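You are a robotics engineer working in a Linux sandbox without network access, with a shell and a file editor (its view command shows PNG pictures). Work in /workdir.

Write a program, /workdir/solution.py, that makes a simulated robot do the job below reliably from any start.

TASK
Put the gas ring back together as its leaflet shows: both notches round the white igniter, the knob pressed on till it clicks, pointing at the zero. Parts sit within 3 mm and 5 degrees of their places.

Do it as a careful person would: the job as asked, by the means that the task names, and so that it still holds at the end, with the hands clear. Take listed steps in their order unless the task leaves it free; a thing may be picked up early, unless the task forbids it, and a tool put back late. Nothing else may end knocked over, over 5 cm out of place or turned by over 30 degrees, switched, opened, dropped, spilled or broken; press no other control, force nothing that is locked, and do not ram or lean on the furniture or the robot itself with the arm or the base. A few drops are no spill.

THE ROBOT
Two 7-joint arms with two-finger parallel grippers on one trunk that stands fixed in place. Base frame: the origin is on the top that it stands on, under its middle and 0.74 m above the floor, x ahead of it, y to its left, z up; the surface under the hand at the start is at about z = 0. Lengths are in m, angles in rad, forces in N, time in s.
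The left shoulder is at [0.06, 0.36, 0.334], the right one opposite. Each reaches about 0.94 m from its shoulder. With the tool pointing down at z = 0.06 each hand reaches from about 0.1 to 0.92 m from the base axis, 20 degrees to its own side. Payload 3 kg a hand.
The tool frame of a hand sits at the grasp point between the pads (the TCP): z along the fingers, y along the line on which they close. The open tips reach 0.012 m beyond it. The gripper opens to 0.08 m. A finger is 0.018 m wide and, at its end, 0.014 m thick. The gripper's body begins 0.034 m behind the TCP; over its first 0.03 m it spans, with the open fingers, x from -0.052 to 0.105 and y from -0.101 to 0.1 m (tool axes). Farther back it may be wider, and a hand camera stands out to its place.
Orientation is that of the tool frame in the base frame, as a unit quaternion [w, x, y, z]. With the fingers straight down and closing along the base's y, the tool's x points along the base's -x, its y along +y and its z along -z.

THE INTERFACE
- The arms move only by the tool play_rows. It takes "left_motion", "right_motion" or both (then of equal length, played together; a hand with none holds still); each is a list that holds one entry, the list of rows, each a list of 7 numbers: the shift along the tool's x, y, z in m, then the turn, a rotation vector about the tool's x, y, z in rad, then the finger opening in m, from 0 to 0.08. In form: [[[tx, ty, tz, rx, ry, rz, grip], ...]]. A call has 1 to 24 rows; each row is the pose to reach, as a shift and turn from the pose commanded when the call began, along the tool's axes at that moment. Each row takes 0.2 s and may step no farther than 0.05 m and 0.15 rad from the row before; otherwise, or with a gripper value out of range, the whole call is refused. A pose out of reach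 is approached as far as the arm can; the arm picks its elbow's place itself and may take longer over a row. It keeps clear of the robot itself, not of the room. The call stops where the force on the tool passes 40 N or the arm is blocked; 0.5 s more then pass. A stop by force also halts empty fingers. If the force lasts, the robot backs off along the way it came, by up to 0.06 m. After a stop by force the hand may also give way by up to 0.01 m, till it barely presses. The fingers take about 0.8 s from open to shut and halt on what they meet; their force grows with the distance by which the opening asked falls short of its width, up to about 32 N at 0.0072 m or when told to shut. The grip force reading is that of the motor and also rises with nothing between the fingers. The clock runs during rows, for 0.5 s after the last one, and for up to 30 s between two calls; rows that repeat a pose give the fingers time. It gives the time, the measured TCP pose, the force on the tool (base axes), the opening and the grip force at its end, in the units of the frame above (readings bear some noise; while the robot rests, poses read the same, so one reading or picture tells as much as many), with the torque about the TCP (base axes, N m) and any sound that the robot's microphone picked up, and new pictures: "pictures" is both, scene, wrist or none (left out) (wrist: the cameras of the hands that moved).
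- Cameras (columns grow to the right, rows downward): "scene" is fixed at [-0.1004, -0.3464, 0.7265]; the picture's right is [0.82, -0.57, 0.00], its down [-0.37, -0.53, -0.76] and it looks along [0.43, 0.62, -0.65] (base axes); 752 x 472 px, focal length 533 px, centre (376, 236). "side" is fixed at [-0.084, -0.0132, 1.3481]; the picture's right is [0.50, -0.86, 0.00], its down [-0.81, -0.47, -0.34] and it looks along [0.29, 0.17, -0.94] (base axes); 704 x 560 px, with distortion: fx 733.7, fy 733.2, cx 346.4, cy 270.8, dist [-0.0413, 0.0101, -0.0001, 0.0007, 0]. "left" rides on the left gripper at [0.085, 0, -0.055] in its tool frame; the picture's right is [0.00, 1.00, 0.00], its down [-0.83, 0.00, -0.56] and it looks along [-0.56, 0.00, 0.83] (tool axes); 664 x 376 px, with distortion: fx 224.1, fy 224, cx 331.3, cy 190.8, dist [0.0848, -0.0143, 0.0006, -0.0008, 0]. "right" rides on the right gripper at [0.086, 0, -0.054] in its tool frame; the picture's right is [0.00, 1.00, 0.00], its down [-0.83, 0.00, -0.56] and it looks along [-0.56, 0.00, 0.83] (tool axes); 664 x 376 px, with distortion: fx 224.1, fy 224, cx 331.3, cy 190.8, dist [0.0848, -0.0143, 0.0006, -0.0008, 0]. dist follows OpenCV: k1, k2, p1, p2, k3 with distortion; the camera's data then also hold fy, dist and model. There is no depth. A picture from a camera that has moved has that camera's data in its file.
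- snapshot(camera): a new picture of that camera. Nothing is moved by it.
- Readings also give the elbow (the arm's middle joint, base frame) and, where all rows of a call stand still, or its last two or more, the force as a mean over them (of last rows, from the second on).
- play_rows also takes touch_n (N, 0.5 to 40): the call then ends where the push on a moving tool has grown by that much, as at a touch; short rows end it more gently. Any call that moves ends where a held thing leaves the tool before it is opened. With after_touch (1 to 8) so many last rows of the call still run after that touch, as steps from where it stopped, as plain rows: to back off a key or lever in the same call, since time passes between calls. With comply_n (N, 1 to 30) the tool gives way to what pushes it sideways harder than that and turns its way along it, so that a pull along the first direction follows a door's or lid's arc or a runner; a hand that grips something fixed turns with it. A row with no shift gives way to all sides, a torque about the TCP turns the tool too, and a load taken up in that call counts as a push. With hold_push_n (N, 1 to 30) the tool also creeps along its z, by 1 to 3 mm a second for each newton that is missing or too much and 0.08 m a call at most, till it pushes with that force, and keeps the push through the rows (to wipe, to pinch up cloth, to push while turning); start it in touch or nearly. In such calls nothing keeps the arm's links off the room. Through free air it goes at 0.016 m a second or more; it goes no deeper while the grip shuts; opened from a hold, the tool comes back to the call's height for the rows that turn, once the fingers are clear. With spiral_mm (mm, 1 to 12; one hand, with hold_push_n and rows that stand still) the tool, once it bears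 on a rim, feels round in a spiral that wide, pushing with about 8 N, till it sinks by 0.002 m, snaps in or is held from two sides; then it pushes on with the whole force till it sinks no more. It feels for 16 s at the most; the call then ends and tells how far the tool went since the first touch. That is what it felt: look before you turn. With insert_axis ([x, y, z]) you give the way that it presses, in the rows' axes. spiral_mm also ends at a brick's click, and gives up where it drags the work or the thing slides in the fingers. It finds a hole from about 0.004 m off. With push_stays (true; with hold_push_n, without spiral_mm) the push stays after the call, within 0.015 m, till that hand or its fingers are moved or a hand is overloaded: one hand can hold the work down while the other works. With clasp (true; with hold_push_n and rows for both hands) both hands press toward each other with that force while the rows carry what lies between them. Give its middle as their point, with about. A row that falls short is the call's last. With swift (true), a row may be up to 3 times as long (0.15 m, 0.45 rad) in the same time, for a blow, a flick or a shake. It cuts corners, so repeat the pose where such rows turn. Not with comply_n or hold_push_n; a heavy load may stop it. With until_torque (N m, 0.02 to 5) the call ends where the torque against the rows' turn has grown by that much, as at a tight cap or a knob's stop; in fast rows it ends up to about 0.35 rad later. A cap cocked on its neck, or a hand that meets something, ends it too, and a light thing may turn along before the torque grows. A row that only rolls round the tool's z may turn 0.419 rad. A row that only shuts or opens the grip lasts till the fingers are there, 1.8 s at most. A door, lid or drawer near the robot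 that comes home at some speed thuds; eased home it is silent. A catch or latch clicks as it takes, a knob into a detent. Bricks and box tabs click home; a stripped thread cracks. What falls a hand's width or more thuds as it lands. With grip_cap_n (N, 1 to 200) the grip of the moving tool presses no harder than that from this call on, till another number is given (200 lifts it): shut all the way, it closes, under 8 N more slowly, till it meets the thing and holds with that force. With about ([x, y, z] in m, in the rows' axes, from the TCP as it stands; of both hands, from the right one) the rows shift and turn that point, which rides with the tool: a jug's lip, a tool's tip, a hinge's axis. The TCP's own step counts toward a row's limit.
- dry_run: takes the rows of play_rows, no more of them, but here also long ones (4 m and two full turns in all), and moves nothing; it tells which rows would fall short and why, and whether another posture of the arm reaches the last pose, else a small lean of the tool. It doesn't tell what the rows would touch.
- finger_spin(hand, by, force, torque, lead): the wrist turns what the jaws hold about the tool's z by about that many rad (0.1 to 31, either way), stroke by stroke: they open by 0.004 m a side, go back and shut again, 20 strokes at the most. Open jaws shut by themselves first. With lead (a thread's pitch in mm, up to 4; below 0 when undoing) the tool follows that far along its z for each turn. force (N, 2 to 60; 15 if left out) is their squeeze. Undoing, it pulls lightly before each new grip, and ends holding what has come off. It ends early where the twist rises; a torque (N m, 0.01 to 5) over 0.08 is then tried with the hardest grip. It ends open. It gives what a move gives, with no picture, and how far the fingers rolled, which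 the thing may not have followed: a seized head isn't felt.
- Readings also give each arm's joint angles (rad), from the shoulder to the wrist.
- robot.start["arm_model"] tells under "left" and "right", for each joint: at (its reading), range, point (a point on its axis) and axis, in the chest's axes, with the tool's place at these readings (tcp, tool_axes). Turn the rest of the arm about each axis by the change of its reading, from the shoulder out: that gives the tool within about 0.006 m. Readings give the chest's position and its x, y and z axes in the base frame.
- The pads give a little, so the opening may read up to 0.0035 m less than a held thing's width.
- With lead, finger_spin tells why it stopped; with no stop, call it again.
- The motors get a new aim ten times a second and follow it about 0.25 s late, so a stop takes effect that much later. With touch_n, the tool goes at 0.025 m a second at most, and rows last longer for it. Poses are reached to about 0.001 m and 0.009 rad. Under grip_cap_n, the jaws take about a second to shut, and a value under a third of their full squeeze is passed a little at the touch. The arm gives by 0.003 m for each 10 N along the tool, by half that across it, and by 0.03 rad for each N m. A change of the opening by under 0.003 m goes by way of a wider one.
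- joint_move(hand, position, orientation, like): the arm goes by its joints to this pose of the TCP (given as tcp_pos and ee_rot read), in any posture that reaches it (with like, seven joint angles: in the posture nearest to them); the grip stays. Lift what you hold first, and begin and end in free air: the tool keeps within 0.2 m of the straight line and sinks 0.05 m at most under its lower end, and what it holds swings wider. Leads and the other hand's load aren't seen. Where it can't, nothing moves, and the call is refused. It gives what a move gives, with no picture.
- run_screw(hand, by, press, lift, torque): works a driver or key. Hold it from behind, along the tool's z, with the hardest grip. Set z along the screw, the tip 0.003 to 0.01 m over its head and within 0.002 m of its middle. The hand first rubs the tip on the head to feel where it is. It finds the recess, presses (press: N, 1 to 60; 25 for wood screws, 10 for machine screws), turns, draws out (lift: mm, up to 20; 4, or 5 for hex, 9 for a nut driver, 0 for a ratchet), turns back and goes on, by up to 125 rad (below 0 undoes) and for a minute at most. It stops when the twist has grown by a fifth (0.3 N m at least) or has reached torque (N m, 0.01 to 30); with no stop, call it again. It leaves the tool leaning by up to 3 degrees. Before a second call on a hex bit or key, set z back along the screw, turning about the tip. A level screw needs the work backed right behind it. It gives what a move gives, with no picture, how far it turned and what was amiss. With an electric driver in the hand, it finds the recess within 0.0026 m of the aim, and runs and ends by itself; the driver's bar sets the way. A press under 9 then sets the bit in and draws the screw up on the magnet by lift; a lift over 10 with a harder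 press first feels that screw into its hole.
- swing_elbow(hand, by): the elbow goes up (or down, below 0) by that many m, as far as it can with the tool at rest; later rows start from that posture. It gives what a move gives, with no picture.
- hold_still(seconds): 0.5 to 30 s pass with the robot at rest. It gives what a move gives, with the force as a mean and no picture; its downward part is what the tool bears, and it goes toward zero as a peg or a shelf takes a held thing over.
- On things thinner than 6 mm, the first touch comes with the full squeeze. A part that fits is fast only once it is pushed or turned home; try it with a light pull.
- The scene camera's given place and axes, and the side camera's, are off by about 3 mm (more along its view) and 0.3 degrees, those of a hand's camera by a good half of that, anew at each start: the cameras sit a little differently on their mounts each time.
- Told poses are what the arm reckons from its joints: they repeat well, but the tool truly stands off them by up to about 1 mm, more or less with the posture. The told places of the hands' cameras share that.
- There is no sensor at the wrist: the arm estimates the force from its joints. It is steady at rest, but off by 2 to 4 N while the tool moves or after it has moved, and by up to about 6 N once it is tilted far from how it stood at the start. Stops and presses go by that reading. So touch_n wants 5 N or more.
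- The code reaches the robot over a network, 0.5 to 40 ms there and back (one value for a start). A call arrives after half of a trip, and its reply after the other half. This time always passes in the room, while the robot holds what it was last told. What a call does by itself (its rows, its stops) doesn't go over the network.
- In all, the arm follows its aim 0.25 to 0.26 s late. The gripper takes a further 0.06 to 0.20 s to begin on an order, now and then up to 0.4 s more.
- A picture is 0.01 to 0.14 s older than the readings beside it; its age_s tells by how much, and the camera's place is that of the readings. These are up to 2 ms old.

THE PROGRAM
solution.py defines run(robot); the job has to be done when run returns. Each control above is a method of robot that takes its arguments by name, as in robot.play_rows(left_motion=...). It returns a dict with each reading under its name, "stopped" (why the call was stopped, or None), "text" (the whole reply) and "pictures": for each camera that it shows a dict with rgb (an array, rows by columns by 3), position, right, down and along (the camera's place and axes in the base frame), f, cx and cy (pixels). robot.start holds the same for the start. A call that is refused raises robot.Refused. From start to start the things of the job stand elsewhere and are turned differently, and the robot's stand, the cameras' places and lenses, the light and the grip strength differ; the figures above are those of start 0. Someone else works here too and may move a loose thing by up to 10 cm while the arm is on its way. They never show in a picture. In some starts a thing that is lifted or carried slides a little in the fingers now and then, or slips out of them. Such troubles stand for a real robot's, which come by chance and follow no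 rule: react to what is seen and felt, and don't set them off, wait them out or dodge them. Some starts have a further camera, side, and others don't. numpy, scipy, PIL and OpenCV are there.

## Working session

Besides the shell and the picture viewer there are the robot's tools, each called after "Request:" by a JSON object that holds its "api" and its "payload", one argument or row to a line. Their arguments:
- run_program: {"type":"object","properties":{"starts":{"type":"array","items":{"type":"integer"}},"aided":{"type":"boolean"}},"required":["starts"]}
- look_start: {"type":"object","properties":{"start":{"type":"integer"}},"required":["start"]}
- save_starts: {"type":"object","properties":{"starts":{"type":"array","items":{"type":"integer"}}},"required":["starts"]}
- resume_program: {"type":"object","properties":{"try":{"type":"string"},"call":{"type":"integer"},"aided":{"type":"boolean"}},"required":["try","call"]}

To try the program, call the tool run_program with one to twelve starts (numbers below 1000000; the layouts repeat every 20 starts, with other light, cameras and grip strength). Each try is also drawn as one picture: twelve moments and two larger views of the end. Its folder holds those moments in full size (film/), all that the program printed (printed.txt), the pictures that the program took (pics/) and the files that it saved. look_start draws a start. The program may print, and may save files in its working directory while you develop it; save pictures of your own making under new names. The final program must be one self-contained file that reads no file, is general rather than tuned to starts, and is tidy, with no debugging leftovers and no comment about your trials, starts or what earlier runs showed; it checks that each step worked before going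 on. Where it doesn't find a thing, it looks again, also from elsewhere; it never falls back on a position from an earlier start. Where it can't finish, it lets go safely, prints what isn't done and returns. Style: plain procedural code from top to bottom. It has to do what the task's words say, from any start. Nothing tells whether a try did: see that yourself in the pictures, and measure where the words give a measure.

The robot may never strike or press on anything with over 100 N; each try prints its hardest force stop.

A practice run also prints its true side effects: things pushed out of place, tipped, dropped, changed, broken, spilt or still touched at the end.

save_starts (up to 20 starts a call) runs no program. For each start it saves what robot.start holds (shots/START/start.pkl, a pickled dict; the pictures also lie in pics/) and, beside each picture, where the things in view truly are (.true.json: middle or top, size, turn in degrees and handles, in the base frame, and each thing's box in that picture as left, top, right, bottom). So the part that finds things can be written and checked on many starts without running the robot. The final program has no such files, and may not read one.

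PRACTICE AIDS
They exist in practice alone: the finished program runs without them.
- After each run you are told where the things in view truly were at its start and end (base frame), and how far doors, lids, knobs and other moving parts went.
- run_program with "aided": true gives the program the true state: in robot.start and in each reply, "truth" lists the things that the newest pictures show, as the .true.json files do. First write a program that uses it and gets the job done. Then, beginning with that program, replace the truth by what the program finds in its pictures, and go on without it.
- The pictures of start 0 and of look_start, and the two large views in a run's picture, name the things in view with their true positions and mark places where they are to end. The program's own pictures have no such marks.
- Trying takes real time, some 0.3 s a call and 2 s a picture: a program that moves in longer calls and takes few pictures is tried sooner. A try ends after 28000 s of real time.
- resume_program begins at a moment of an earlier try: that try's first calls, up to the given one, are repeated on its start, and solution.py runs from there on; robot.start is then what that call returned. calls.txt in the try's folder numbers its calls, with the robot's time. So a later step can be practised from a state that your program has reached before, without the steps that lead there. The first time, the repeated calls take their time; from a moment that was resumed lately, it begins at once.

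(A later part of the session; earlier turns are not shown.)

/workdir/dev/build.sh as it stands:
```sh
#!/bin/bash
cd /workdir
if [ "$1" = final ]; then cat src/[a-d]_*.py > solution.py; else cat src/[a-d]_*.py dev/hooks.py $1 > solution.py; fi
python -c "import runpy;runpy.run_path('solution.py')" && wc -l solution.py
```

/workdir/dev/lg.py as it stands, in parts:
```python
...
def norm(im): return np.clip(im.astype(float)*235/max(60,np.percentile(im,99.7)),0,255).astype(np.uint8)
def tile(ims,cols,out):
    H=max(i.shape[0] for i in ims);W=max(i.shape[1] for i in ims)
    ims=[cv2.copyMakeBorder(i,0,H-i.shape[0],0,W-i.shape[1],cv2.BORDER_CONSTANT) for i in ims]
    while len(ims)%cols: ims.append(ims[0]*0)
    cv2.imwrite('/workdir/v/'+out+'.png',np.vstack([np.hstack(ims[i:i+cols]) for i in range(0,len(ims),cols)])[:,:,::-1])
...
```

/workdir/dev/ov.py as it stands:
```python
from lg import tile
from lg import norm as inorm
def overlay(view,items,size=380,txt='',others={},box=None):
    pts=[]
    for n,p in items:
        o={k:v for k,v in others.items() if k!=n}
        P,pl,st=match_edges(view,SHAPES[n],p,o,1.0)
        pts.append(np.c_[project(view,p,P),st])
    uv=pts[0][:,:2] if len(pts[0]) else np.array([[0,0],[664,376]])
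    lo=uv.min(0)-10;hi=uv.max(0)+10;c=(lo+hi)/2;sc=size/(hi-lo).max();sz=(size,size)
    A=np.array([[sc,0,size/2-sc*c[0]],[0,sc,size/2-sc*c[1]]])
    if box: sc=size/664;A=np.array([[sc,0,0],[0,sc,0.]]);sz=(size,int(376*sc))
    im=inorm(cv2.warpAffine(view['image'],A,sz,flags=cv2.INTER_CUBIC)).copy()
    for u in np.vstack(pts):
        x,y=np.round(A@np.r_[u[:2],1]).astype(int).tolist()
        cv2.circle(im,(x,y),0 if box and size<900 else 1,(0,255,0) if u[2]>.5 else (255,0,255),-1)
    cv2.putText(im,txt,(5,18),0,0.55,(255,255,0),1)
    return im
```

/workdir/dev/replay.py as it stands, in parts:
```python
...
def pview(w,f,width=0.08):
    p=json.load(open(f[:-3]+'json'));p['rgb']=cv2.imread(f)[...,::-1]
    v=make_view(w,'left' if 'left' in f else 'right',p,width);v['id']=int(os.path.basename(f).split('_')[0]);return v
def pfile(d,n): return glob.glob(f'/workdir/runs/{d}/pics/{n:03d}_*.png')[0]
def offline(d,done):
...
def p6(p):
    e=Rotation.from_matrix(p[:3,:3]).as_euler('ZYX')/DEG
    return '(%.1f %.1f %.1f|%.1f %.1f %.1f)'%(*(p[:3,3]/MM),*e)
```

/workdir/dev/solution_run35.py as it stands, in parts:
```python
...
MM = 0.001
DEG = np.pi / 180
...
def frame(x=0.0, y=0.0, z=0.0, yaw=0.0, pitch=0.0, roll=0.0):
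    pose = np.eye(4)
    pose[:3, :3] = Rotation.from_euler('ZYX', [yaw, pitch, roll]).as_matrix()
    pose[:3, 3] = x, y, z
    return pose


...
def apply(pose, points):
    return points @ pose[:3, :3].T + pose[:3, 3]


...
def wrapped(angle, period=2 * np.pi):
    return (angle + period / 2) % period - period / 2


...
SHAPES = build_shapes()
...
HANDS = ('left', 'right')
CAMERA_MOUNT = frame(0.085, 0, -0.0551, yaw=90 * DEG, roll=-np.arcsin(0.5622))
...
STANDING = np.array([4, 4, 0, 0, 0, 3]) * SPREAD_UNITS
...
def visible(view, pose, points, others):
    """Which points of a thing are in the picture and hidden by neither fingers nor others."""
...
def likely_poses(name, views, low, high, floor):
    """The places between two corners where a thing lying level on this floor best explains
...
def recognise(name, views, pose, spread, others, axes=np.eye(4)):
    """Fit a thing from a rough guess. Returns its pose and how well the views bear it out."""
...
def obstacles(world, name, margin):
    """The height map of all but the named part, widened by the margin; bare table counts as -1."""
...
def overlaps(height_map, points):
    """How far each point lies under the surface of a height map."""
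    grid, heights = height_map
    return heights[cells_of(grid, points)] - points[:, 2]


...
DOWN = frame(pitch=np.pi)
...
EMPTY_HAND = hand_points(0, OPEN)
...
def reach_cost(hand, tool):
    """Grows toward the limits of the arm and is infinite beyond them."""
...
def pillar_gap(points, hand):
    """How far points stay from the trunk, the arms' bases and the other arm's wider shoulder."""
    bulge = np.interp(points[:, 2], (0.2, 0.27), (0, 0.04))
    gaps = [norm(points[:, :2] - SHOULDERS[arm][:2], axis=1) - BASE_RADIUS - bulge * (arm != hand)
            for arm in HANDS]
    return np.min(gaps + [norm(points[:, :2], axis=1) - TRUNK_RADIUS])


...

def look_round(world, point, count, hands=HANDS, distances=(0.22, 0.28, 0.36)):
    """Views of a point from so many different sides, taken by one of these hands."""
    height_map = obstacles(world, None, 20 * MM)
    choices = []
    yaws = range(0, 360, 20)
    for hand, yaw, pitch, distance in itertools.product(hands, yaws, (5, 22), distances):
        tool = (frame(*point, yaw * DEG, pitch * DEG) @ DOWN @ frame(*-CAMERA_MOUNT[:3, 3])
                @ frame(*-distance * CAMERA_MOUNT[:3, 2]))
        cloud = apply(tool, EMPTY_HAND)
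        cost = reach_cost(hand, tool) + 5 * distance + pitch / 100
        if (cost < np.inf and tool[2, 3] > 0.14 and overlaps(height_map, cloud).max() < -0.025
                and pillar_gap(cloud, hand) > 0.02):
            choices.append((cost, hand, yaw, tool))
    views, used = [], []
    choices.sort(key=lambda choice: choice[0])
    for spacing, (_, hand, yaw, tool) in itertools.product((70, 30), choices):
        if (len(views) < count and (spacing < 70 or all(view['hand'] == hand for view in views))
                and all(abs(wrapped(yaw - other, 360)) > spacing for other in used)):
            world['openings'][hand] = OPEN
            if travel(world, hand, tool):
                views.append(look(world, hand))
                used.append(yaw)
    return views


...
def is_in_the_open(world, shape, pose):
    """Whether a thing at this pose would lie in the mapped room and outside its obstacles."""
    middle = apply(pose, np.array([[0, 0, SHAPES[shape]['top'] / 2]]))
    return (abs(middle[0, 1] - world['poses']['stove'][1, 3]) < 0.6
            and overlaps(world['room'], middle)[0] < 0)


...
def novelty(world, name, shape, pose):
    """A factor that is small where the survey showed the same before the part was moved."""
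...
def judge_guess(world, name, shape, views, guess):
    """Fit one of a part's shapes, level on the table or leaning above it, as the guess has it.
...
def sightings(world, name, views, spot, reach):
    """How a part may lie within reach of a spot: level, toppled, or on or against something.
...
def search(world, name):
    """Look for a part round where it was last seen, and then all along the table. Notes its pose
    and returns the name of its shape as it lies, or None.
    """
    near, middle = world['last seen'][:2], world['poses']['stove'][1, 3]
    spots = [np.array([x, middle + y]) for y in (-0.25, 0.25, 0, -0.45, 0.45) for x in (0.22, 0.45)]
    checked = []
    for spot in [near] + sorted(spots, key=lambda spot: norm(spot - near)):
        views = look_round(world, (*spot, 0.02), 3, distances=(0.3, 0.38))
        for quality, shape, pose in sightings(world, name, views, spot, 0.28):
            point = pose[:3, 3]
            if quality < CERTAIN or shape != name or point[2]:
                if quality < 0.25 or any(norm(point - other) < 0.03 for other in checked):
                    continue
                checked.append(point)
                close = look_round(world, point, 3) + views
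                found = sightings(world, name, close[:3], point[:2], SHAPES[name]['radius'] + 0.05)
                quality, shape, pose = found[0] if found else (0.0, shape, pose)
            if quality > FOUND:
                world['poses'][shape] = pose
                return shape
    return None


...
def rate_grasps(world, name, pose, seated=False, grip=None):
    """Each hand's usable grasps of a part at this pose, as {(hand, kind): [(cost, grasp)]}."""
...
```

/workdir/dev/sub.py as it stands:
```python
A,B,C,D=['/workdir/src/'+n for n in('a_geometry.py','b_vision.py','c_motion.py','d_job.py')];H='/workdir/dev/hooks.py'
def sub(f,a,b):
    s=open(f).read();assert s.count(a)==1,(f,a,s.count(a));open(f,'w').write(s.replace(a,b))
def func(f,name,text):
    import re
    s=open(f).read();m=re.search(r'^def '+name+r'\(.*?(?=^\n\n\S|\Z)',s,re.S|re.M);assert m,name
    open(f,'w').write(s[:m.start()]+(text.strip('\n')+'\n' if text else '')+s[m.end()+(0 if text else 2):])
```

Request:
{"api": "run_program", "payload": {
  "starts": [100,101,102,103,104,105,106,107,108,109]
}}

```text
start 100: the program ran to its end; ended at 531 s after 348 calls; force stops 0; side effects: none; picture: runs/036_start100/film.png
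truly, at the start (base frame, m): drip pan middle [0.186, 0.032, 0.007], turned 128.0 degrees; burner crown middle [0.391, 0.421, 0.011], turned -75.0 degrees; burner cap middle [0.5, 0.558, 0.007], turned -35.0 degrees; pan support middle [0.224, 0.489, 0.025], turned 10.0 degrees; coffee pot star middle [0.356, 0.08, 0.006], turned 167.0 degrees; knob collar middle [0.354, -0.038, 0.004], turned -137.0 degrees; gas knob middle [0.458, 0.081, 0.011], turned -100.0 degrees; gas ring leaflet middle [0.616, 0.221, 0.133], turned -87.0 degrees; gas ring middle [0.346, 0.26, 0.042], turned -90.0 degrees; short peg middle [0.414, -0.143, 0.041], turned 90.0 degrees; tall peg middle [0.37, -0.143, 0.062], turned 90.0 degrees; tall peg middle [0.414, -0.187, 0.062], turned 90.0 degrees; toy pail middle [0.436, 0.65, 0.017], turned 120.0 degrees; short peg middle [0.326, -0.143, 0.041], turned 90.0 degrees; grey stone ring middle [0.346, 0.665, 0.006], turned 90.0 degrees; short peg middle [0.37, -0.187, 0.041], turned 90.0 degrees
truly, at the end (base frame, m): drip pan middle [0.362, 0.259, 0.065], turned -90.0 degrees; burner crown middle [0.362, 0.26, 0.075], turned -90.0 degrees; burner cap middle [0.362, 0.26, 0.086], turned -53.0 degrees; pan support middle [0.362, 0.26, 0.083], turned 0.0 degrees; coffee pot star middle [0.362, 0.26, 0.106], turned -180.0 degrees; knob collar middle [0.243, 0.26, 0.062], turned 133.0 degrees; gas knob middle [0.243, 0.26, 0.078], turned -90.0 degrees; saucer rack leaflet middle [0.63, -0.4, 0.133], turned -90.0 degrees; peg rail middle [0.463, -0.4, 0.009], turned 90.0 degrees; peg rail middle [0.401, -0.4, 0.009], turned 90.0 degrees; gas ring middle [0.346, 0.26, 0.042], turned -90.0 degrees; drip slab middle [0.281, -0.4, 0.013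], turned -90.0 degrees; tall peg middle [0.414, -0.187, 0.062], turned 90.0 degrees; gas ring leaflet middle [0.616, 0.221, 0.133], turned -87.0 degrees; short peg middle [0.37, -0.187, 0.041], turned 90.0 degrees; toy pail middle [0.436, 0.65, 0.017], turned 120.0 degrees
A part has slipped out of the left hand.
The gas ring is back together.

start 101: the program ran to its end; ended at 708 s after 487 calls; force stops 0; side effects: none; picture: runs/036_start101/film.png
truly, at the start (base frame, m): drip pan middle [0.272, -0.242, 0.007], turned 162.0 degrees; burner crown middle [0.365, 0.111, 0.011], turned -5.0 degrees; burner cap middle [0.585, 0.252, 0.007], turned 110.0 degrees; pan support middle [0.215, 0.161, 0.025], turned 92.0 degrees; coffee pot star middle [0.436, -0.215, 0.006], turned 130.0 degrees; knob collar middle [0.199, -0.365, 0.004], turned -8.0 degrees; gas knob middle [0.405, -0.341, 0.011], turned -109.0 degrees; tall peg middle [0.37, -0.443, 0.062], turned 90.0 degrees; tall peg middle [0.414, -0.487, 0.062], turned 90.0 degrees; short peg middle [0.414, -0.443, 0.041], turned 90.0 degrees; tall peg middle [0.282, -0.443, 0.062], turned 90.0 degrees; short peg middle [0.326, -0.443, 0.041], turned 90.0 degrees; short peg middle [0.37, -0.487, 0.041], turned 90.0 degrees; gas ring leaflet middle [0.622, -0.036, 0.133], turned -90.0 degrees; tall peg middle [0.282, -0.487, 0.062], turned 90.0 degrees; short peg middle [0.326, -0.487, 0.041], turned 90.0 degrees
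truly, at the end (base frame, m): drip pan middle [0.362, -0.041, 0.065], turned -89.0 degrees; burner crown middle [0.362, -0.04, 0.075], turned -90.0 degrees; burner cap middle [0.362, -0.04, 0.086], turned 125.0 degrees; pan support middle [0.362, -0.04, 0.083], turned 0.0 degrees; coffee pot star middle [0.362, -0.039, 0.106], turned -180.0 degrees; knob collar middle [0.243, -0.04, 0.062], turned 120.0 degrees; gas knob middle [0.243, -0.04, 0.078], turned -92.0 degrees; tall peg middle [0.414, -0.487, 0.062], turned 90.0 degrees; tall peg middle [0.37, -0.443, 0.062], turned 90.0 degrees; short peg middle [0.414, -0.443, 0.041], turned 90.0 degrees; short peg middle [0.37, -0.487, 0.041], turned 90.0 degrees; short peg middle [0.326, -0.443, 0.041], turned 90.0 degrees; tall peg middle [0.282, -0.443, 0.062], turned 90.0 degrees; short peg middle [0.326, -0.487, 0.041], turned 90.0 degrees; tall peg middle [0.282, -0.487, 0.062], turned 90.0 degrees; roof knob middle [0.426, 0.41, 0.009], turned 90.0 degrees
A part has slipped out of the left hand.
A part has slipped out of the left hand.
The gas ring is back together.

start 102: the program ran to its end; ended at 1196 s after 350 calls; force stops 0; side effects: none; picture: runs/036_start102/film.png
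truly, at the start (base frame, m): drip pan middle [0.119, -0.212, 0.007], turned 84.0 degrees; burner crown middle [0.399, 0.121, 0.011], turned 147.0 degrees; burner cap middle [0.496, 0.275, 0.007], turned 65.0 degrees; pan support middle [0.253, 0.169, 0.025], turned -177.0 degrees; coffee pot star middle [0.431, -0.236, 0.006], turned 112.0 degrees; knob collar middle [0.548, -0.279, 0.004], turned 90.0 degrees; gas knob middle [0.608, -0.344, 0.011], turned -74.0 degrees; gas ring leaflet middle [0.632, -0.021, 0.133], turned -88.0 degrees; tall peg middle [0.414, -0.487, 0.062], turned 90.0 degrees; tall peg middle [0.37, -0.443, 0.062], turned 90.0 degrees; short peg middle [0.414, -0.443, 0.041], turned 90.0 degrees; short peg middle [0.37, -0.487, 0.041], turned 90.0 degrees; short peg middle [0.326, -0.443, 0.041], turned 90.0 degrees; short peg middle [0.326, -0.487, 0.041], turned 90.0 degrees; tall peg middle [0.282, -0.443, 0.062], turned 90.0 degrees; tall peg middle [0.282, -0.487, 0.062], turned 90.0 degrees
truly, at the end (base frame, m): drip pan middle [0.032, -0.172, 0.007], turned 84.0 degrees; burner crown middle [0.399, 0.121, 0.011], turned 147.0 degrees; burner cap middle [0.496, 0.275, 0.007], turned 65.0 degrees; pan support middle [0.253, 0.169, 0.025], turned -177.0 degrees; coffee pot star middle [0.431, -0.236, 0.006], turned 112.0 degrees; knob collar middle [0.548, -0.279, 0.004], turned 90.0 degrees; gas knob middle [0.608, -0.344, 0.011], turned -74.0 degrees; tall peg middle [0.414, -0.487, 0.062], turned 90.0 degrees; tall peg middle [0.37, -0.443, 0.062], turned 90.0 degrees; short peg middle [0.414, -0.443, 0.041], turned 90.0 degrees; short peg middle [0.37, -0.487, 0.041], turned 90.0 degrees; short peg middle [0.326, -0.443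, 0.041], turned 90.0 degrees; tall peg middle [0.282, -0.443, 0.062], turned 90.0 degrees; short peg middle [0.326, -0.487, 0.041], turned 90.0 degrees; tall peg middle [0.282, -0.487, 0.062], turned 90.0 degrees; roof knob middle [0.426, 0.41, 0.009], turned 90.0 degrees
Not fitted: pan, crown, cap, support, star, collar, knob

start 103: the program ran to its end; ended at 719 s after 460 calls; force stops 0; side effects: none; picture: runs/036_start103/film.png
truly, at the start (base frame, m): drip pan middle [0.268, -0.156, 0.007], turned -174.0 degrees; burner crown middle [0.438, 0.27, 0.011], turned 110.0 degrees; burner cap middle [0.412, 0.36, 0.007], turned 114.0 degrees; pan support middle [0.229, 0.28, 0.025], turned -99.0 degrees; coffee pot star middle [0.436, -0.115, 0.006], turned 130.0 degrees; knob collar middle [0.322, -0.277, 0.004], turned -65.0 degrees; gas knob middle [0.487, -0.312, 0.011], turned 9.0 degrees; tall peg middle [0.414, -0.387, 0.062], turned 90.0 degrees; short peg middle [0.414, -0.343, 0.041], turned 90.0 degrees; tall peg middle [0.37, -0.343, 0.062], turned 90.0 degrees; short peg middle [0.37, -0.387, 0.041], turned 90.0 degrees; short peg middle [0.326, -0.343, 0.041], turned 90.0 degrees; short peg middle [0.326, -0.387, 0.041], turned 90.0 degrees; tall peg middle [0.282, -0.343, 0.062], turned 90.0 degrees; tall peg middle [0.282, -0.387, 0.062], turned 90.0 degrees; peg holder middle [0.326, -0.365, 0.011], turned -90.0 degrees
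truly, at the end (base frame, m): drip pan middle [0.362, 0.059, 0.065], turned -90.0 degrees; burner crown middle [0.362, 0.06, 0.075], turned -90.0 degrees; burner cap middle [0.362, 0.059, 0.086], turned 108.0 degrees; pan support middle [0.362, 0.06, 0.083], turned 0.0 degrees; coffee pot star middle [0.362, 0.06, 0.106], turned 180.0 degrees; knob collar middle [0.243, 0.061, 0.062], turned 60.0 degrees; gas knob middle [0.243, 0.06, 0.078], turned -90.0 degrees; tall peg middle [0.414, -0.387, 0.062], turned 90.0 degrees; tall peg middle [0.37, -0.343, 0.062], turned 90.0 degrees; short peg middle [0.37, -0.387, 0.041], turned 90.0 degrees; short peg middle [0.414, -0.343, 0.041], turned 90.0 degrees; short peg middle [0.326, -0.387, 0.041], turned 90.0 degrees; tall peg middle [0.282, -0.387, 0.062], turned 90.0 degrees; toy pail middle [0.436, 0.45, 0.017], turned 120.0 degrees; short peg middle [0.326, -0.343, 0.041], turned 90.0 degrees; tall peg middle [0.282, -0.343, 0.062], turned 90.0 degrees
A part has slipped out of the right hand.
The gas ring is back together.

start 104: the program ran to its end; ended at 479 s after 313 calls; force stops 0; side effects: none; picture: runs/036_start104/film.png
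truly, at the start (base frame, m): drip pan middle [0.226, -0.191, 0.007], turned 22.0 degrees; burner crown middle [0.455, 0.305, 0.011], turned -117.0 degrees; burner cap middle [0.479, 0.21, 0.007], turned 9.0 degrees; pan support middle [0.251, 0.244, 0.025], turned 46.0 degrees; coffee pot star middle [0.397, -0.174, 0.006], turned 133.0 degrees; knob collar middle [0.487, -0.356, 0.004], turned 19.0 degrees; gas knob middle [0.557, -0.365, 0.011], turned 110.0 degrees; gas ring leaflet middle [0.626, -0.035, 0.133], turned -91.0 degrees; tall peg middle [0.414, -0.437, 0.062], turned 90.0 degrees; short peg middle [0.414, -0.393, 0.041], turned 90.0 degrees; tall peg middle [0.37, -0.393, 0.062], turned 90.0 degrees; short peg middle [0.37, -0.437, 0.041], turned 90.0 degrees; short peg middle [0.326, -0.393, 0.041], turned 90.0 degrees; short peg middle [0.326, -0.437, 0.041], turned 90.0 degrees; tall peg middle [0.282, -0.393, 0.062], turned 90.0 degrees; peg holder middle [0.326, -0.415, 0.011], turned -90.0 degrees
truly, at the end (base frame, m): drip pan middle [0.362, 0.01, 0.065], turned -89.0 degrees; burner crown middle [0.362, 0.01, 0.075], turned -90.0 degrees; burner cap middle [0.362, 0.01, 0.086], turned -21.0 degrees; pan support middle [0.363, 0.01, 0.083], turned 90.0 degrees; coffee pot star middle [0.363, 0.01, 0.106], turned -180.0 degrees; knob collar middle [0.243, 0.01, 0.062], turned 49.0 degrees; gas knob middle [0.243, 0.01, 0.078], turned -90.0 degrees; tall peg middle [0.414, -0.437, 0.062], turned 90.0 degrees; tall peg middle [0.37, -0.393, 0.062], turned 90.0 degrees; short peg middle [0.414, -0.393, 0.041], turned 90.0 degrees; short peg middle [0.37, -0.437, 0.041], turned 90.0 degrees; short peg middle [0.326, -0.437, 0.041],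 turned 90.0 degrees; tall peg middle [0.282, -0.437, 0.062], turned 90.0 degrees; short peg middle [0.326, -0.393, 0.041], turned 90.0 degrees; tall peg middle [0.282, -0.393, 0.062], turned 90.0 degrees; toy pail middle [0.436, 0.4, 0.017], turned 120.0 degrees
The gas ring is back together.

start 105: the program ran to its end; ended at 759 s after 521 calls; force stops 0; side effects: none; picture: runs/036_start105/film.png
truly, at the start (base frame, m): drip pan middle [0.241, 0.08, 0.007], turned -118.0 degrees; burner crown middle [0.43, 0.507, 0.011], turned -5.0 degrees; burner cap middle [0.358, 0.591, 0.007], turned -161.0 degrees; pan support middle [0.198, 0.597, 0.025], turned -177.0 degrees; coffee pot star middle [0.422, 0.154, 0.006], turned 126.0 degrees; knob collar middle [0.56, 0.049, 0.004], turned 10.0 degrees; gas knob middle [0.396, 0.038, 0.011], turned -115.0 degrees; gas ring middle [0.346, 0.36, 0.042], turned -90.0 degrees; short peg middle [0.414, -0.043, 0.041], turned 90.0 degrees; tall peg middle [0.414, -0.087, 0.062], turned 90.0 degrees; grey stone ring middle [0.346, 0.765, 0.006], turned 90.0 degrees; toy pail middle [0.436, 0.75, 0.017], turned 120.0 degrees; tall peg middle [0.37, -0.043, 0.062], turned 90.0 degrees; red stone ring middle [0.251, 0.765, 0.006], turned 123.0 degrees; gas ring leaflet middle [0.633, 0.375, 0.133], turned -92.0 degrees; short peg middle [0.37, -0.087, 0.041], turned 90.0 degrees
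truly, at the end (base frame, m): drip pan middle [0.362, 0.361, 0.065], turned -90.0 degrees; burner crown middle [0.362, 0.36, 0.075], turned -90.0 degrees; burner cap middle [0.362, 0.36, 0.086], turned -116.0 degrees; pan support middle [0.362, 0.36, 0.083], turned 90.0 degrees; coffee pot star middle [0.362, 0.361, 0.106], turned 180.0 degrees; knob collar middle [0.243, 0.359, 0.062], turned 180.0 degrees; gas knob middle [0.243, 0.36, 0.078], turned -90.0 degrees; gas ring leaflet middle [0.633, 0.375, 0.133], turned -92.0 degrees; gas ring middle [0.346, 0.36, 0.042], turned -90.0 degrees; saucer rack leaflet middle [0.63, -0.3, 0.133], turned -90.0 degrees; peg rail middle [0.463, -0.3, 0.009], turned 90.0 degrees; peg rail middle [0.401, -0.3, 0.009], turned 90.0 degrees; drip slab middle [0.281, -0.3, 0.013], turned -90.0 degrees; tall peg middle [0.414, -0.087, 0.062], turned 90.0 degrees
A part has slipped out of the left hand.
The gas ring is back together.

start 106: the program ran to its end; ended at 526 s after 341 calls; force stops 0; side effects: none; picture: runs/036_start106/film.png
truly, at the start (base frame, m): drip pan middle [0.13, -0.204, 0.007], turned -129.0 degrees; burner crown middle [0.411, 0.203, 0.011], turned -28.0 degrees; burner cap middle [0.43, 0.3, 0.007], turned -119.0 degrees; pan support middle [0.248, 0.245, 0.025], turned 22.0 degrees; coffee pot star middle [0.368, -0.165, 0.006], turned 145.0 degrees; knob collar middle [0.426, -0.371, 0.004], turned -50.0 degrees; gas knob middle [0.413, -0.28, 0.011], turned -165.0 degrees; gas ring leaflet middle [0.58, 0.01, 0.133], turned -90.0 degrees; tall peg middle [0.364, -0.437, 0.062], turned 90.0 degrees; tall peg middle [0.32, -0.393, 0.062], turned 90.0 degrees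; short peg middle [0.364, -0.393, 0.041], turned 90.0 degrees; short peg middle [0.32, -0.437, 0.041], turned 90.0 degrees; gas ring middle [0.296, 0.01, 0.042], turned -90.0 degrees; short peg middle [0.276, -0.393, 0.041], turned 90.0 degrees; short peg middle [0.276, -0.437, 0.041], turned 90.0 degrees; tall peg middle [0.232, -0.393, 0.062], turned 90.0 degrees
truly, at the end (base frame, m): drip pan middle [0.312, 0.01, 0.065], turned -90.0 degrees; burner crown middle [0.312, 0.009, 0.075], turned -90.0 degrees; burner cap middle [0.312, 0.01, 0.086], turned -179.0 degrees; pan support middle [0.312, 0.01, 0.083], turned 90.0 degrees; coffee pot star middle [0.312, 0.01, 0.106], turned 179.0 degrees; knob collar middle [0.193, 0.01, 0.062], turned -21.0 degrees; gas knob middle [0.193, 0.01, 0.078], turned -91.0 degrees; tall peg middle [0.364, -0.437, 0.062], turned 90.0 degrees; tall peg middle [0.32, -0.393, 0.062], turned 90.0 degrees; short peg middle [0.364, -0.393, 0.041], turned 90.0 degrees; short peg middle [0.32, -0.437, 0.041], turned 90.0 degrees; toy pail middle [0.386, 0.4, 0.017], turned 120.0 degrees; short peg middle [0.276, -0.437, 0.041], turned 90.0 degrees; roof knob middle [0.376, 0.46, 0.009], turned 90.0 degrees; short peg middle [0.276, -0.393, 0.041], turned 90.0 degrees; tall peg middle [0.232, -0.437, 0.062], turned 90.0 degrees
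The gas ring is back together.

start 107: the program ran to its end; ended at 866 s after 605 calls; force stops 0; side effects: none; picture: runs/036_start107/film.png
truly, at the start (base frame, m): drip pan middle [0.251, -0.18, 0.007], turned -6.0 degrees; burner crown middle [0.364, 0.241, 0.011], turned -32.0 degrees; burner cap middle [0.48, 0.307, 0.007], turned 91.0 degrees; pan support middle [0.217, 0.266, 0.025], turned -98.0 degrees; coffee pot star middle [0.413, -0.178, 0.006], turned 123.0 degrees; knob collar middle [0.383, -0.3, 0.004], turned -58.0 degrees; gas knob middle [0.482, -0.406, 0.011], turned 166.0 degrees; gas ring leaflet middle [0.63, -0.03, 0.133], turned -89.0 degrees; tall peg middle [0.414, -0.437, 0.062], turned 90.0 degrees; short peg middle [0.414, -0.393, 0.041], turned 90.0 degrees; tall peg middle [0.37, -0.393, 0.062], turned 90.0 degrees; short peg middle [0.37, -0.437, 0.041], turned 90.0 degrees; saucer rack leaflet middle [0.63, -0.65, 0.133], turned -90.0 degrees; short peg middle [0.326, -0.393, 0.041], turned 90.0 degrees; short peg middle [0.326, -0.437, 0.041], turned 90.0 degrees; tall peg middle [0.282, -0.393, 0.062], turned 90.0 degrees
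truly, at the end (base frame, m): drip pan middle [0.362, 0.01, 0.065], turned -89.0 degrees; burner crown middle [0.363, 0.01, 0.075], turned -90.0 degrees; burner cap middle [0.362, 0.01, 0.086], turned 31.0 degrees; pan support middle [0.362, 0.01, 0.083], turned 180.0 degrees; coffee pot star middle [0.362, 0.01, 0.106], turned 180.0 degrees; knob collar middle [0.243, 0.01, 0.062], turned 30.0 degrees; gas knob middle [0.243, 0.01, 0.078], turned -90.0 degrees; tall peg middle [0.414, -0.437, 0.062], turned 90.0 degrees; tall peg middle [0.37, -0.393, 0.062], turned 90.0 degrees; short peg middle [0.414, -0.393, 0.041], turned 90.0 degrees; short peg middle [0.37, -0.437, 0.041], turned 90.0 degrees; short peg middle [0.326, -0.437, 0.041], turned 90.0 degrees; tall peg middle [0.282, -0.437, 0.062], turned 90.0 degrees; short peg middle [0.326, -0.393, 0.041], turned 90.0 degrees; tall peg middle [0.282, -0.393, 0.062], turned 90.0 degrees; toy pail middle [0.436, 0.4, 0.017], turned 120.0 degrees
A part has slipped out of the right hand.
A part has slipped out of the right hand.
The gas ring is back together.

start 108: the program ran to its end; ended at 575 s after 424 calls; force stops 0; side effects: none; picture: runs/036_start108/film.png
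truly, at the start (base frame, m): drip pan middle [0.203, 0.073, 0.007], turned -85.0 degrees; burner crown middle [0.441, 0.513, 0.011], turned -13.0 degrees; burner cap middle [0.422, 0.611, 0.007], turned -1.0 degrees; pan support middle [0.236, 0.567, 0.025], turned 91.0 degrees; coffee pot star middle [0.389, 0.143, 0.006], turned 107.0 degrees; knob collar middle [0.27, 0.194, 0.004], turned -103.0 degrees; gas knob middle [0.479, 0.036, 0.011], turned -56.0 degrees; tall peg middle [0.414, -0.087, 0.062], turned 90.0 degrees; short peg middle [0.414, -0.043, 0.041], turned 90.0 degrees; tall peg middle [0.37, -0.043, 0.062], turned 90.0 degrees; short peg middle [0.37, -0.087, 0.041], turned 90.0 degrees; short peg middle [0.326, -0.043, 0.041], turned 90.0 degrees; gas ring middle [0.346, 0.36, 0.042], turned -90.0 degrees; short peg middle [0.326, -0.087, 0.041], turned 90.0 degrees; tall peg middle [0.282, -0.043, 0.062], turned 90.0 degrees; peg holder middle [0.326, -0.065, 0.011], turned -90.0 degrees
truly, at the end (base frame, m): drip pan middle [0.362, 0.36, 0.065], turned -90.0 degrees; burner crown middle [0.362, 0.36, 0.075], turned -90.0 degrees; burner cap middle [0.362, 0.36, 0.086], turned -76.0 degrees; pan support middle [0.362, 0.36, 0.083], turned 90.0 degrees; coffee pot star middle [0.362, 0.359, 0.106], turned 180.0 degrees; knob collar middle [0.243, 0.36, 0.062], turned -73.0 degrees; gas knob middle [0.243, 0.36, 0.078], turned -90.0 degrees; gas ring middle [0.346, 0.36, 0.042], turned -90.0 degrees; gas ring leaflet middle [0.633, 0.366, 0.133], turned -91.0 degrees; saucer rack leaflet middle [0.63, -0.3, 0.133], turned -90.0 degrees; peg rail middle [0.463, -0.3, 0.009], turned 90.0 degrees; peg rail middle [0.401, -0.3, 0.009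], turned 90.0 degrees; drip slab middle [0.281, -0.3, 0.013], turned -90.0 degrees; tall peg middle [0.414, -0.087, 0.062], turned 90.0 degrees
The gas ring is back together.

start 109: the program ran to its end; ended at 524 s after 339 calls; force stops 0; side effects: none; picture: runs/036_start109/film.png
truly, at the start (base frame, m): drip pan middle [0.235, -0.272, 0.007], turned 67.0 degrees; burner crown middle [0.413, 0.123, 0.011], turned -27.0 degrees; burner cap middle [0.443, 0.265, 0.007], turned -147.0 degrees; pan support middle [0.14, 0.169, 0.025], turned 176.0 degrees; coffee pot star middle [0.404, -0.227, 0.006], turned 117.0 degrees; knob collar middle [0.549, -0.378, 0.004], turned -170.0 degrees; gas knob middle [0.392, -0.361, 0.011], turned -85.0 degrees; tall peg middle [0.37, -0.443, 0.062], turned 90.0 degrees; short peg middle [0.414, -0.443, 0.041], turned 90.0 degrees; tall peg middle [0.414, -0.487, 0.062], turned 90.0 degrees; short peg middle [0.326, -0.443, 0.041], turned 90.0 degrees; tall peg middle [0.282, -0.443, 0.062], turned 90.0 degrees; short peg middle [0.37, -0.487, 0.041], turned 90.0 degrees; gas ring leaflet middle [0.638, -0.06, 0.133], turned -90.0 degrees; short peg middle [0.326, -0.487, 0.041], turned 90.0 degrees; tall peg middle [0.282, -0.487, 0.062], turned 90.0 degrees
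truly, at the end (base frame, m): drip pan middle [0.362, -0.04, 0.065], turned -90.0 degrees; burner crown middle [0.362, -0.04, 0.075], turned -90.0 degrees; burner cap middle [0.362, -0.04, 0.086], turned -177.0 degrees; pan support middle [0.363, -0.04, 0.083], turned -90.0 degrees; coffee pot star middle [0.363, -0.04, 0.106], turned 180.0 degrees; knob collar middle [0.244, -0.04, 0.062], turned -75.0 degrees; gas knob middle [0.243, -0.04, 0.078], turned -90.0 degrees; tall peg middle [0.414, -0.487, 0.062], turned 90.0 degrees; tall peg middle [0.37, -0.443, 0.062], turned 90.0 degrees; short peg middle [0.414, -0.443, 0.041], turned 90.0 degrees; short peg middle [0.37, -0.487, 0.041], turned 90.0 degrees; short peg middle [0.326, -0.443, 0.041], turned 90.0 degrees; tall peg middle [0.282, -0.443, 0.062], turned 90.0 degrees; short peg middle [0.326, -0.487, 0.041], turned 90.0 degrees; tall peg middle [0.282, -0.487, 0.062], turned 90.0 degrees; roof knob middle [0.426, 0.41, 0.009], turned 90.0 degrees
The gas ring is back together.
```

```bash
cd /workdir && awk '{printf "%s:%s ",$1,substr($4,1,2)}' runs/036_start102/calls.txt | cut -c200-1400; python - <<'E'
import glob,cv2,numpy as np
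fs=sorted(f for f in glob.glob('runs/036_start102/pics/*.png') if '/000_' not in f)
print(len(fs))
sel=fs[20:32]
ims=[]
for f in sel:
    im=cv2.imread(f);im=cv2.convertScaleAbs(im,alpha=1.2);im=cv2.resize(im,(498,282));cv2.putText(im,f.split('/')[-1],(5,15),0,.5,(0,255,255));ims.append(im)
cv2.imwrite('v/a.png',np.vstack([np.hstack(ims[i:i+4]) for i in range(0,12,4)]))
E
```

```text
l 36:dr 37:pl 38:pl 39:sn 40:dr 41:pl 42:sn 43:dr 44:pl 45:pl 46:sn 47:pl 48:pl 49:pl 50:dr 51:dr 52:dr 53:pl 54:pl 55:pl 56:sn 57:pl 58:sn 59:pl 60:dr 61:pl 62:pl 63:sn 64:pl 65:dr 66:pl 67:sn 68:dr 69:pl 70:sn 71:pl 72:dr 73:pl 74:sn 75:pl 76:pl 77:pl 78:dr 79:pl 80:pl 81:sn 82:dr 83:pl 84:pl 85:sn 86:dr 87:pl 88:pl 89:sn 90:pl 91:jo 92:dr 93:pl 94:sn 95:dr 96:pl 97:sn 98:dr 99:pl 100:pl 101:sn 102:dr 103:pl 104:pl 105:sn 106:dr 107:pl 108:pl 109:sn 110:dr 111:pl 112:pl 113:sn 114:pl 115:pl 116:dr 117:pl 118:pl 119:pl 120:sn 121:dr 122:pl 123:sn 124:dr 125:pl 126:pl 127:sn 128:pl 129:pl 130:pl 131:dr 132:pl 133:pl 134:sn 135:pl 136:pl 137:dr 138:pl 139:sn 140:dr 141:pl 142:sn 143:dr 144:pl 145:pl 146:sn 147:dr 148:pl 149:sn 150:dr 151:pl 152:pl 153:sn 154:dr 155:pl 156:sn 157:dr 158:pl 159:sn 160:dr 161:pl 162:pl 163:sn 164:dr 165:pl 166:sn 167:dr 168:pl 169:pl 170:sn 171:dr 172:pl 173:pl 174:sn 175:dr 176:pl 177:pl 178:sn 179:dr 180:pl 181:sn 182:pl 183:pl 184:dr 185:pl 186:sn 187:dr 188:pl 189:pl 190:sn 191:dr 192:pl 193:sn 194:dr 195:pl 196:pl 197:sn 198:pl 199:dr 200:pl 201:pl 202:sn 203:dr 204:pl 205:sn 206:dr 207:pl 208:pl 209:sn 210:pl 211:pl 212:pl 213:dr 214:pl 215:sn 216
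90
```

View /workdir/v/a.png

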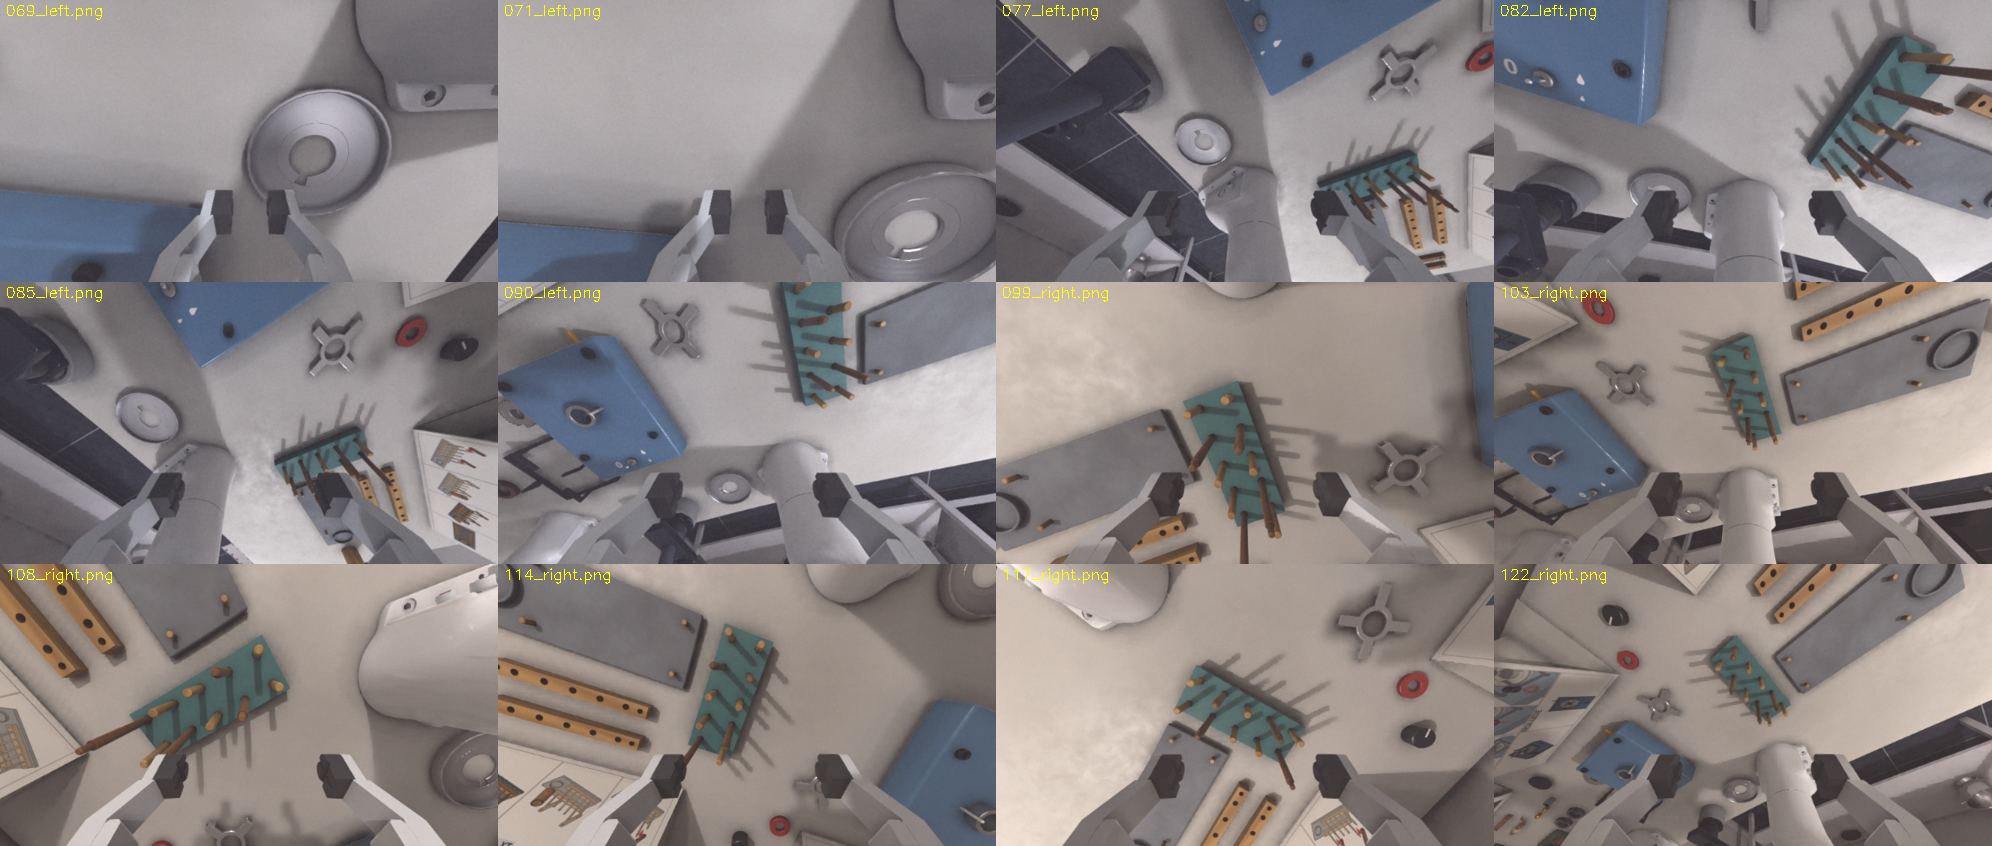

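```bash
cd /workdir && cat > dev/r102.py <<'E'
exec(open('/workdir/dev/replay.py').read())
d='036_start102';w=offline(d,0)
V=lambda *ns,width=.08:[pview(w,pfile(d,n),width) for n in ns]
spot=w['first poses']['pan'][:2,3];print(spot)
vs=V(77,82,85)
gs=likely_poses('pan',vs,spot-.28,spot+.28,0);print([p6(g)[:14] for g in gs])
T=frame(.032,-.172,0,174*DEG)
for g in gs[:3]+[T]:
    p,q=recognise('pan',vs,g,STANDING,w['poses']);print(p6(p),q,is_in_the_open(w,'pan',g),novelty(w,'pan','pan',p),judge_guess(w,'pan','pan',vs,g)[1],[round(visible(v,p,SHAPES['pan']['outline'][:,:3],w['poses']).mean(),2) for v in vs])
tile([overlay(v,[('pan',p)],400,'',w['poses'],False) for v in vs],3,'a')
w['poses']['pan']=p
r=rate_grasps(w,'pan',p);b=sorted((c,k) for k,v in r.items() for c,g in v);print(len(b),b[:4])
E
time python dev/r102.py | sed 's/np.float64//g'
```

```text
[ 0.11883676 -0.21386088]
['(34.8 -171.9 0']
(33.5 -171.8 0.0|87.1 0.0 0.0) 0.6308475294039402 True 1.0 0.6243045114641307 [(1.0), (0.74), (1.0)]
(33.6 -172.0 0.0|86.6 0.0 0.0) 0.6241155819827667 True 1.0 0.6247603258940789 [(1.0), (0.74), (1.0)]
141 [((0.6264409880949713), ('left', (0, (0, -61.2), 4.4, 45))), ((1.0035198977282853), ('left', (7, (0, -61.2), 4.4, 30))), ((1.2154127438231734), ('left', (-7, (0, 61.2), 4.4, 180))), ((1.2965336459180827), ('left', (-7, (0, -61.2), 4.4, 60)))]
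real	0m27.258s
user	0m37.635s
sys	0m0.450s
```

View /workdir/v/a.png

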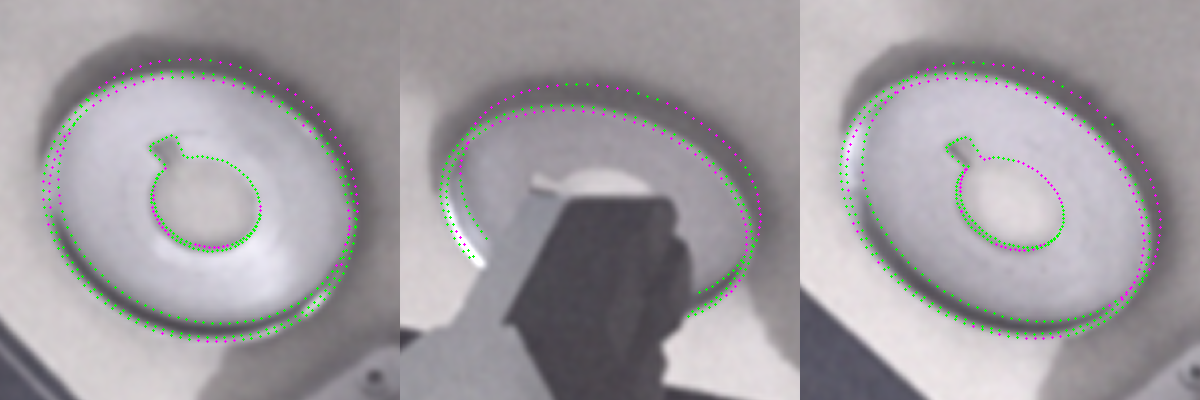

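```bash
cd /workdir && cat > dev/r102.py <<'E'
exec(open('/workdir/dev/replay.py').read())
d='036_start102';w=offline(d,0)
V=lambda *ns,width=.08:[pview(w,pfile(d,n),width) for n in ns]
spot=w['first poses']['pan'][:2,3]
FLOORS=(0,)
for ns in ((77,),(82,85,90)): print(ns,[(round(q,2),p6(p)) for q,s,p in sightings(w,'pan',V(*ns),spot,.28)[:1]])
hm=obstacles(w,None,20*MM)
def n(point,pitches,distances):
    ch=[]
    for hand, yaw, pitch, distance in itertools.product(HANDS, range(0,360,20), pitches, distances):
        tool = (frame(*point, yaw * DEG, pitch * DEG) @ DOWN @ frame(*-CAMERA_MOUNT[:3, 3]) @ frame(*-distance * CAMERA_MOUNT[:3, 2]))
        cost = reach_cost(hand, tool) + 5 * distance + pitch / 100
        if cost==np.inf or tool[2,3]<=.14: continue
        cloud = apply(tool, EMPTY_HAND[::3])
        if overlaps(hm, cloud).max() < -0.025 and pillar_gap(cloud, hand) > 0.02: ch.append((cost,yaw))
    used=[]
    for sp,(c,y) in itertools.product((70,30),sorted(ch)):
        if all(abs(wrapped(y-o,360))>sp for o in used): used.append(y)
    return min(len(used),9)
for pitches,distances in (((5,22),(.22,.28,.36)),((5,22,-15),(.22,.28,.36,.44))):
    print(pitches,distances)
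    for x in (0,.04,.08,.12,.18,.24,.55,.62,.68):
        print('%.2f'%x,''.join(str(n((x,y,0),pitches,distances)) for y in np.arange(-.6,.61,.06)))
E
time python dev/r102.py | sed 's/np.float64//g'
```

```text
(77,) [((0.39), '(32.6 -171.7 0.0|84.1 0.0 0.0)')]
(82, 85, 90) [((0.68), '(34.7 -172.3 0.0|88.1 0.0 0.0)')]
(5, 22) (0.22, 0.28, 0.36)
0.00 410000000000000000014
0.04 510000000000000000015
0.08 810000001222100000018
0.12 720000022343220000027
0.18 850000267878762000058
0.24 886223799898997322688
0.55 898888999888888998898
0.62 334586443233334554333
0.68 222222222222222222222
(5, 22, -15) (0.22, 0.28, 0.36, 0.44)
0.00 412211212212212112214
0.04 723342233232332243327
0.08 834453222343222354438
0.12 855644334343433446558
0.18 885554578898875455588
0.24 889566899898998665988
0.55 797889899999998988887
0.62 554586655444444654455
0.68 333334343333333333333
real	0m25.598s
user	0m28.518s
sys	0m0.227s
```

```bash
cd /workdir && python - <<'E'
exec(open('dev/sub.py').read())
sub(C,"""distances=(0.22, 0.28, 0.36)):""","""distances=(0.22, 0.28, 0.36, 0.44)):""")
sub(C,"""    yaws = range(0, 360, 20)
    for hand, yaw, pitch, distance in itertools.product(hands, yaws, (5, 22), distances):
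""","""    yaws, pitches = range(0, 360, 20), (5, 22, -15)
    for hand, yaw, pitch, distance in itertools.product(hands, yaws, pitches, distances):
""")
sub(C,"""+ 5 * distance + pitch / 100
""","""+ 5 * distance + max(pitch / 100, -pitch)
""")
sub(C,"""    for spacing, (_, hand, yaw, tool) in itertools.product((70, 30), choices):
        if (len(views) < count and (spacing < 70 or all(view['hand'] == hand for view in views))
""","""    for spacing, (cost, hand, yaw, tool) in itertools.product((70, 30), choices):
        handy = cost < 15 and all(view['hand'] == hand for view in views)
        if (len(views) < count and (handy or spacing < 70)
""")
sub(D,"""distances=(0.3, 0.38))""","""distances=(0.3, 0.38, 0.44))""")
sub(D,"""                if quality < 0.25 or any(norm(point - other) < 0.03 for other in checked):
                    continue
                checked.append(point)
""","""                before = [score for score, other in checked if norm(point - other) < 0.03]
                if quality < max(before, default=0.18) + 0.07:
                    continue
                checked.append((quality, point))
""")
E
awk 'length>100' src/*.py; dev/build.sh
```

```text
1876 solution.py
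```

Request:
{"api": "run_program", "payload": {
  "starts": [102],
  "aided": true
}}

```text
start 102: the program ran to its end; ended at 583 s after 359 calls; force stops 0; side effects: none; picture: runs/037_start102/film.png
truly, at the start (base frame, m): drip pan middle [0.119, -0.212, 0.007], turned 84.0 degrees; burner crown middle [0.399, 0.121, 0.011], turned 147.0 degrees; burner cap middle [0.496, 0.275, 0.007], turned 65.0 degrees; pan support middle [0.253, 0.169, 0.025], turned -177.0 degrees; coffee pot star middle [0.431, -0.236, 0.006], turned 112.0 degrees; knob collar middle [0.548, -0.279, 0.004], turned 90.0 degrees; gas knob middle [0.608, -0.344, 0.011], turned -74.0 degrees; gas ring leaflet middle [0.632, -0.021, 0.133], turned -88.0 degrees; tall peg middle [0.414, -0.487, 0.062], turned 90.0 degrees; tall peg middle [0.37, -0.443, 0.062], turned 90.0 degrees; short peg middle [0.414, -0.443, 0.041], turned 90.0 degrees; short peg middle [0.37, -0.487, 0.041], turned 90.0 degrees; short peg middle [0.326, -0.443, 0.041], turned 90.0 degrees; short peg middle [0.326, -0.487, 0.041], turned 90.0 degrees; tall peg middle [0.282, -0.443, 0.062], turned 90.0 degrees; tall peg middle [0.282, -0.487, 0.062], turned 90.0 degrees
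truly, at the end (base frame, m): drip pan middle [0.362, -0.04, 0.065], turned -90.0 degrees; burner crown middle [0.362, -0.04, 0.075], turned -90.0 degrees; burner cap middle [0.362, -0.04, 0.086], turned 36.0 degrees; pan support middle [0.362, -0.04, 0.083], turned 90.0 degrees; coffee pot star middle [0.362, -0.041, 0.106], turned -180.0 degrees; knob collar middle [0.243, -0.041, 0.062], turned 47.0 degrees; gas knob middle [0.243, -0.04, 0.078], turned -90.0 degrees; tall peg middle [0.414, -0.487, 0.062], turned 90.0 degrees; tall peg middle [0.37, -0.443, 0.062], turned 90.0 degrees; short peg middle [0.414, -0.443, 0.041], turned 90.0 degrees; short peg middle [0.37, -0.487, 0.041], turned 90.0 degrees; short peg middle [0.326, -0.443, 0.041], turned 90.0 degrees; tall peg middle [0.282, -0.443, 0.062], turned 90.0 degrees; short peg middle [0.326, -0.487, 0.041], turned 90.0 degrees; tall peg middle [0.282, -0.487, 0.062], turned 90.0 degrees; roof knob middle [0.426, 0.41, 0.009], turned 90.0 degrees
The gas ring is back together.
```

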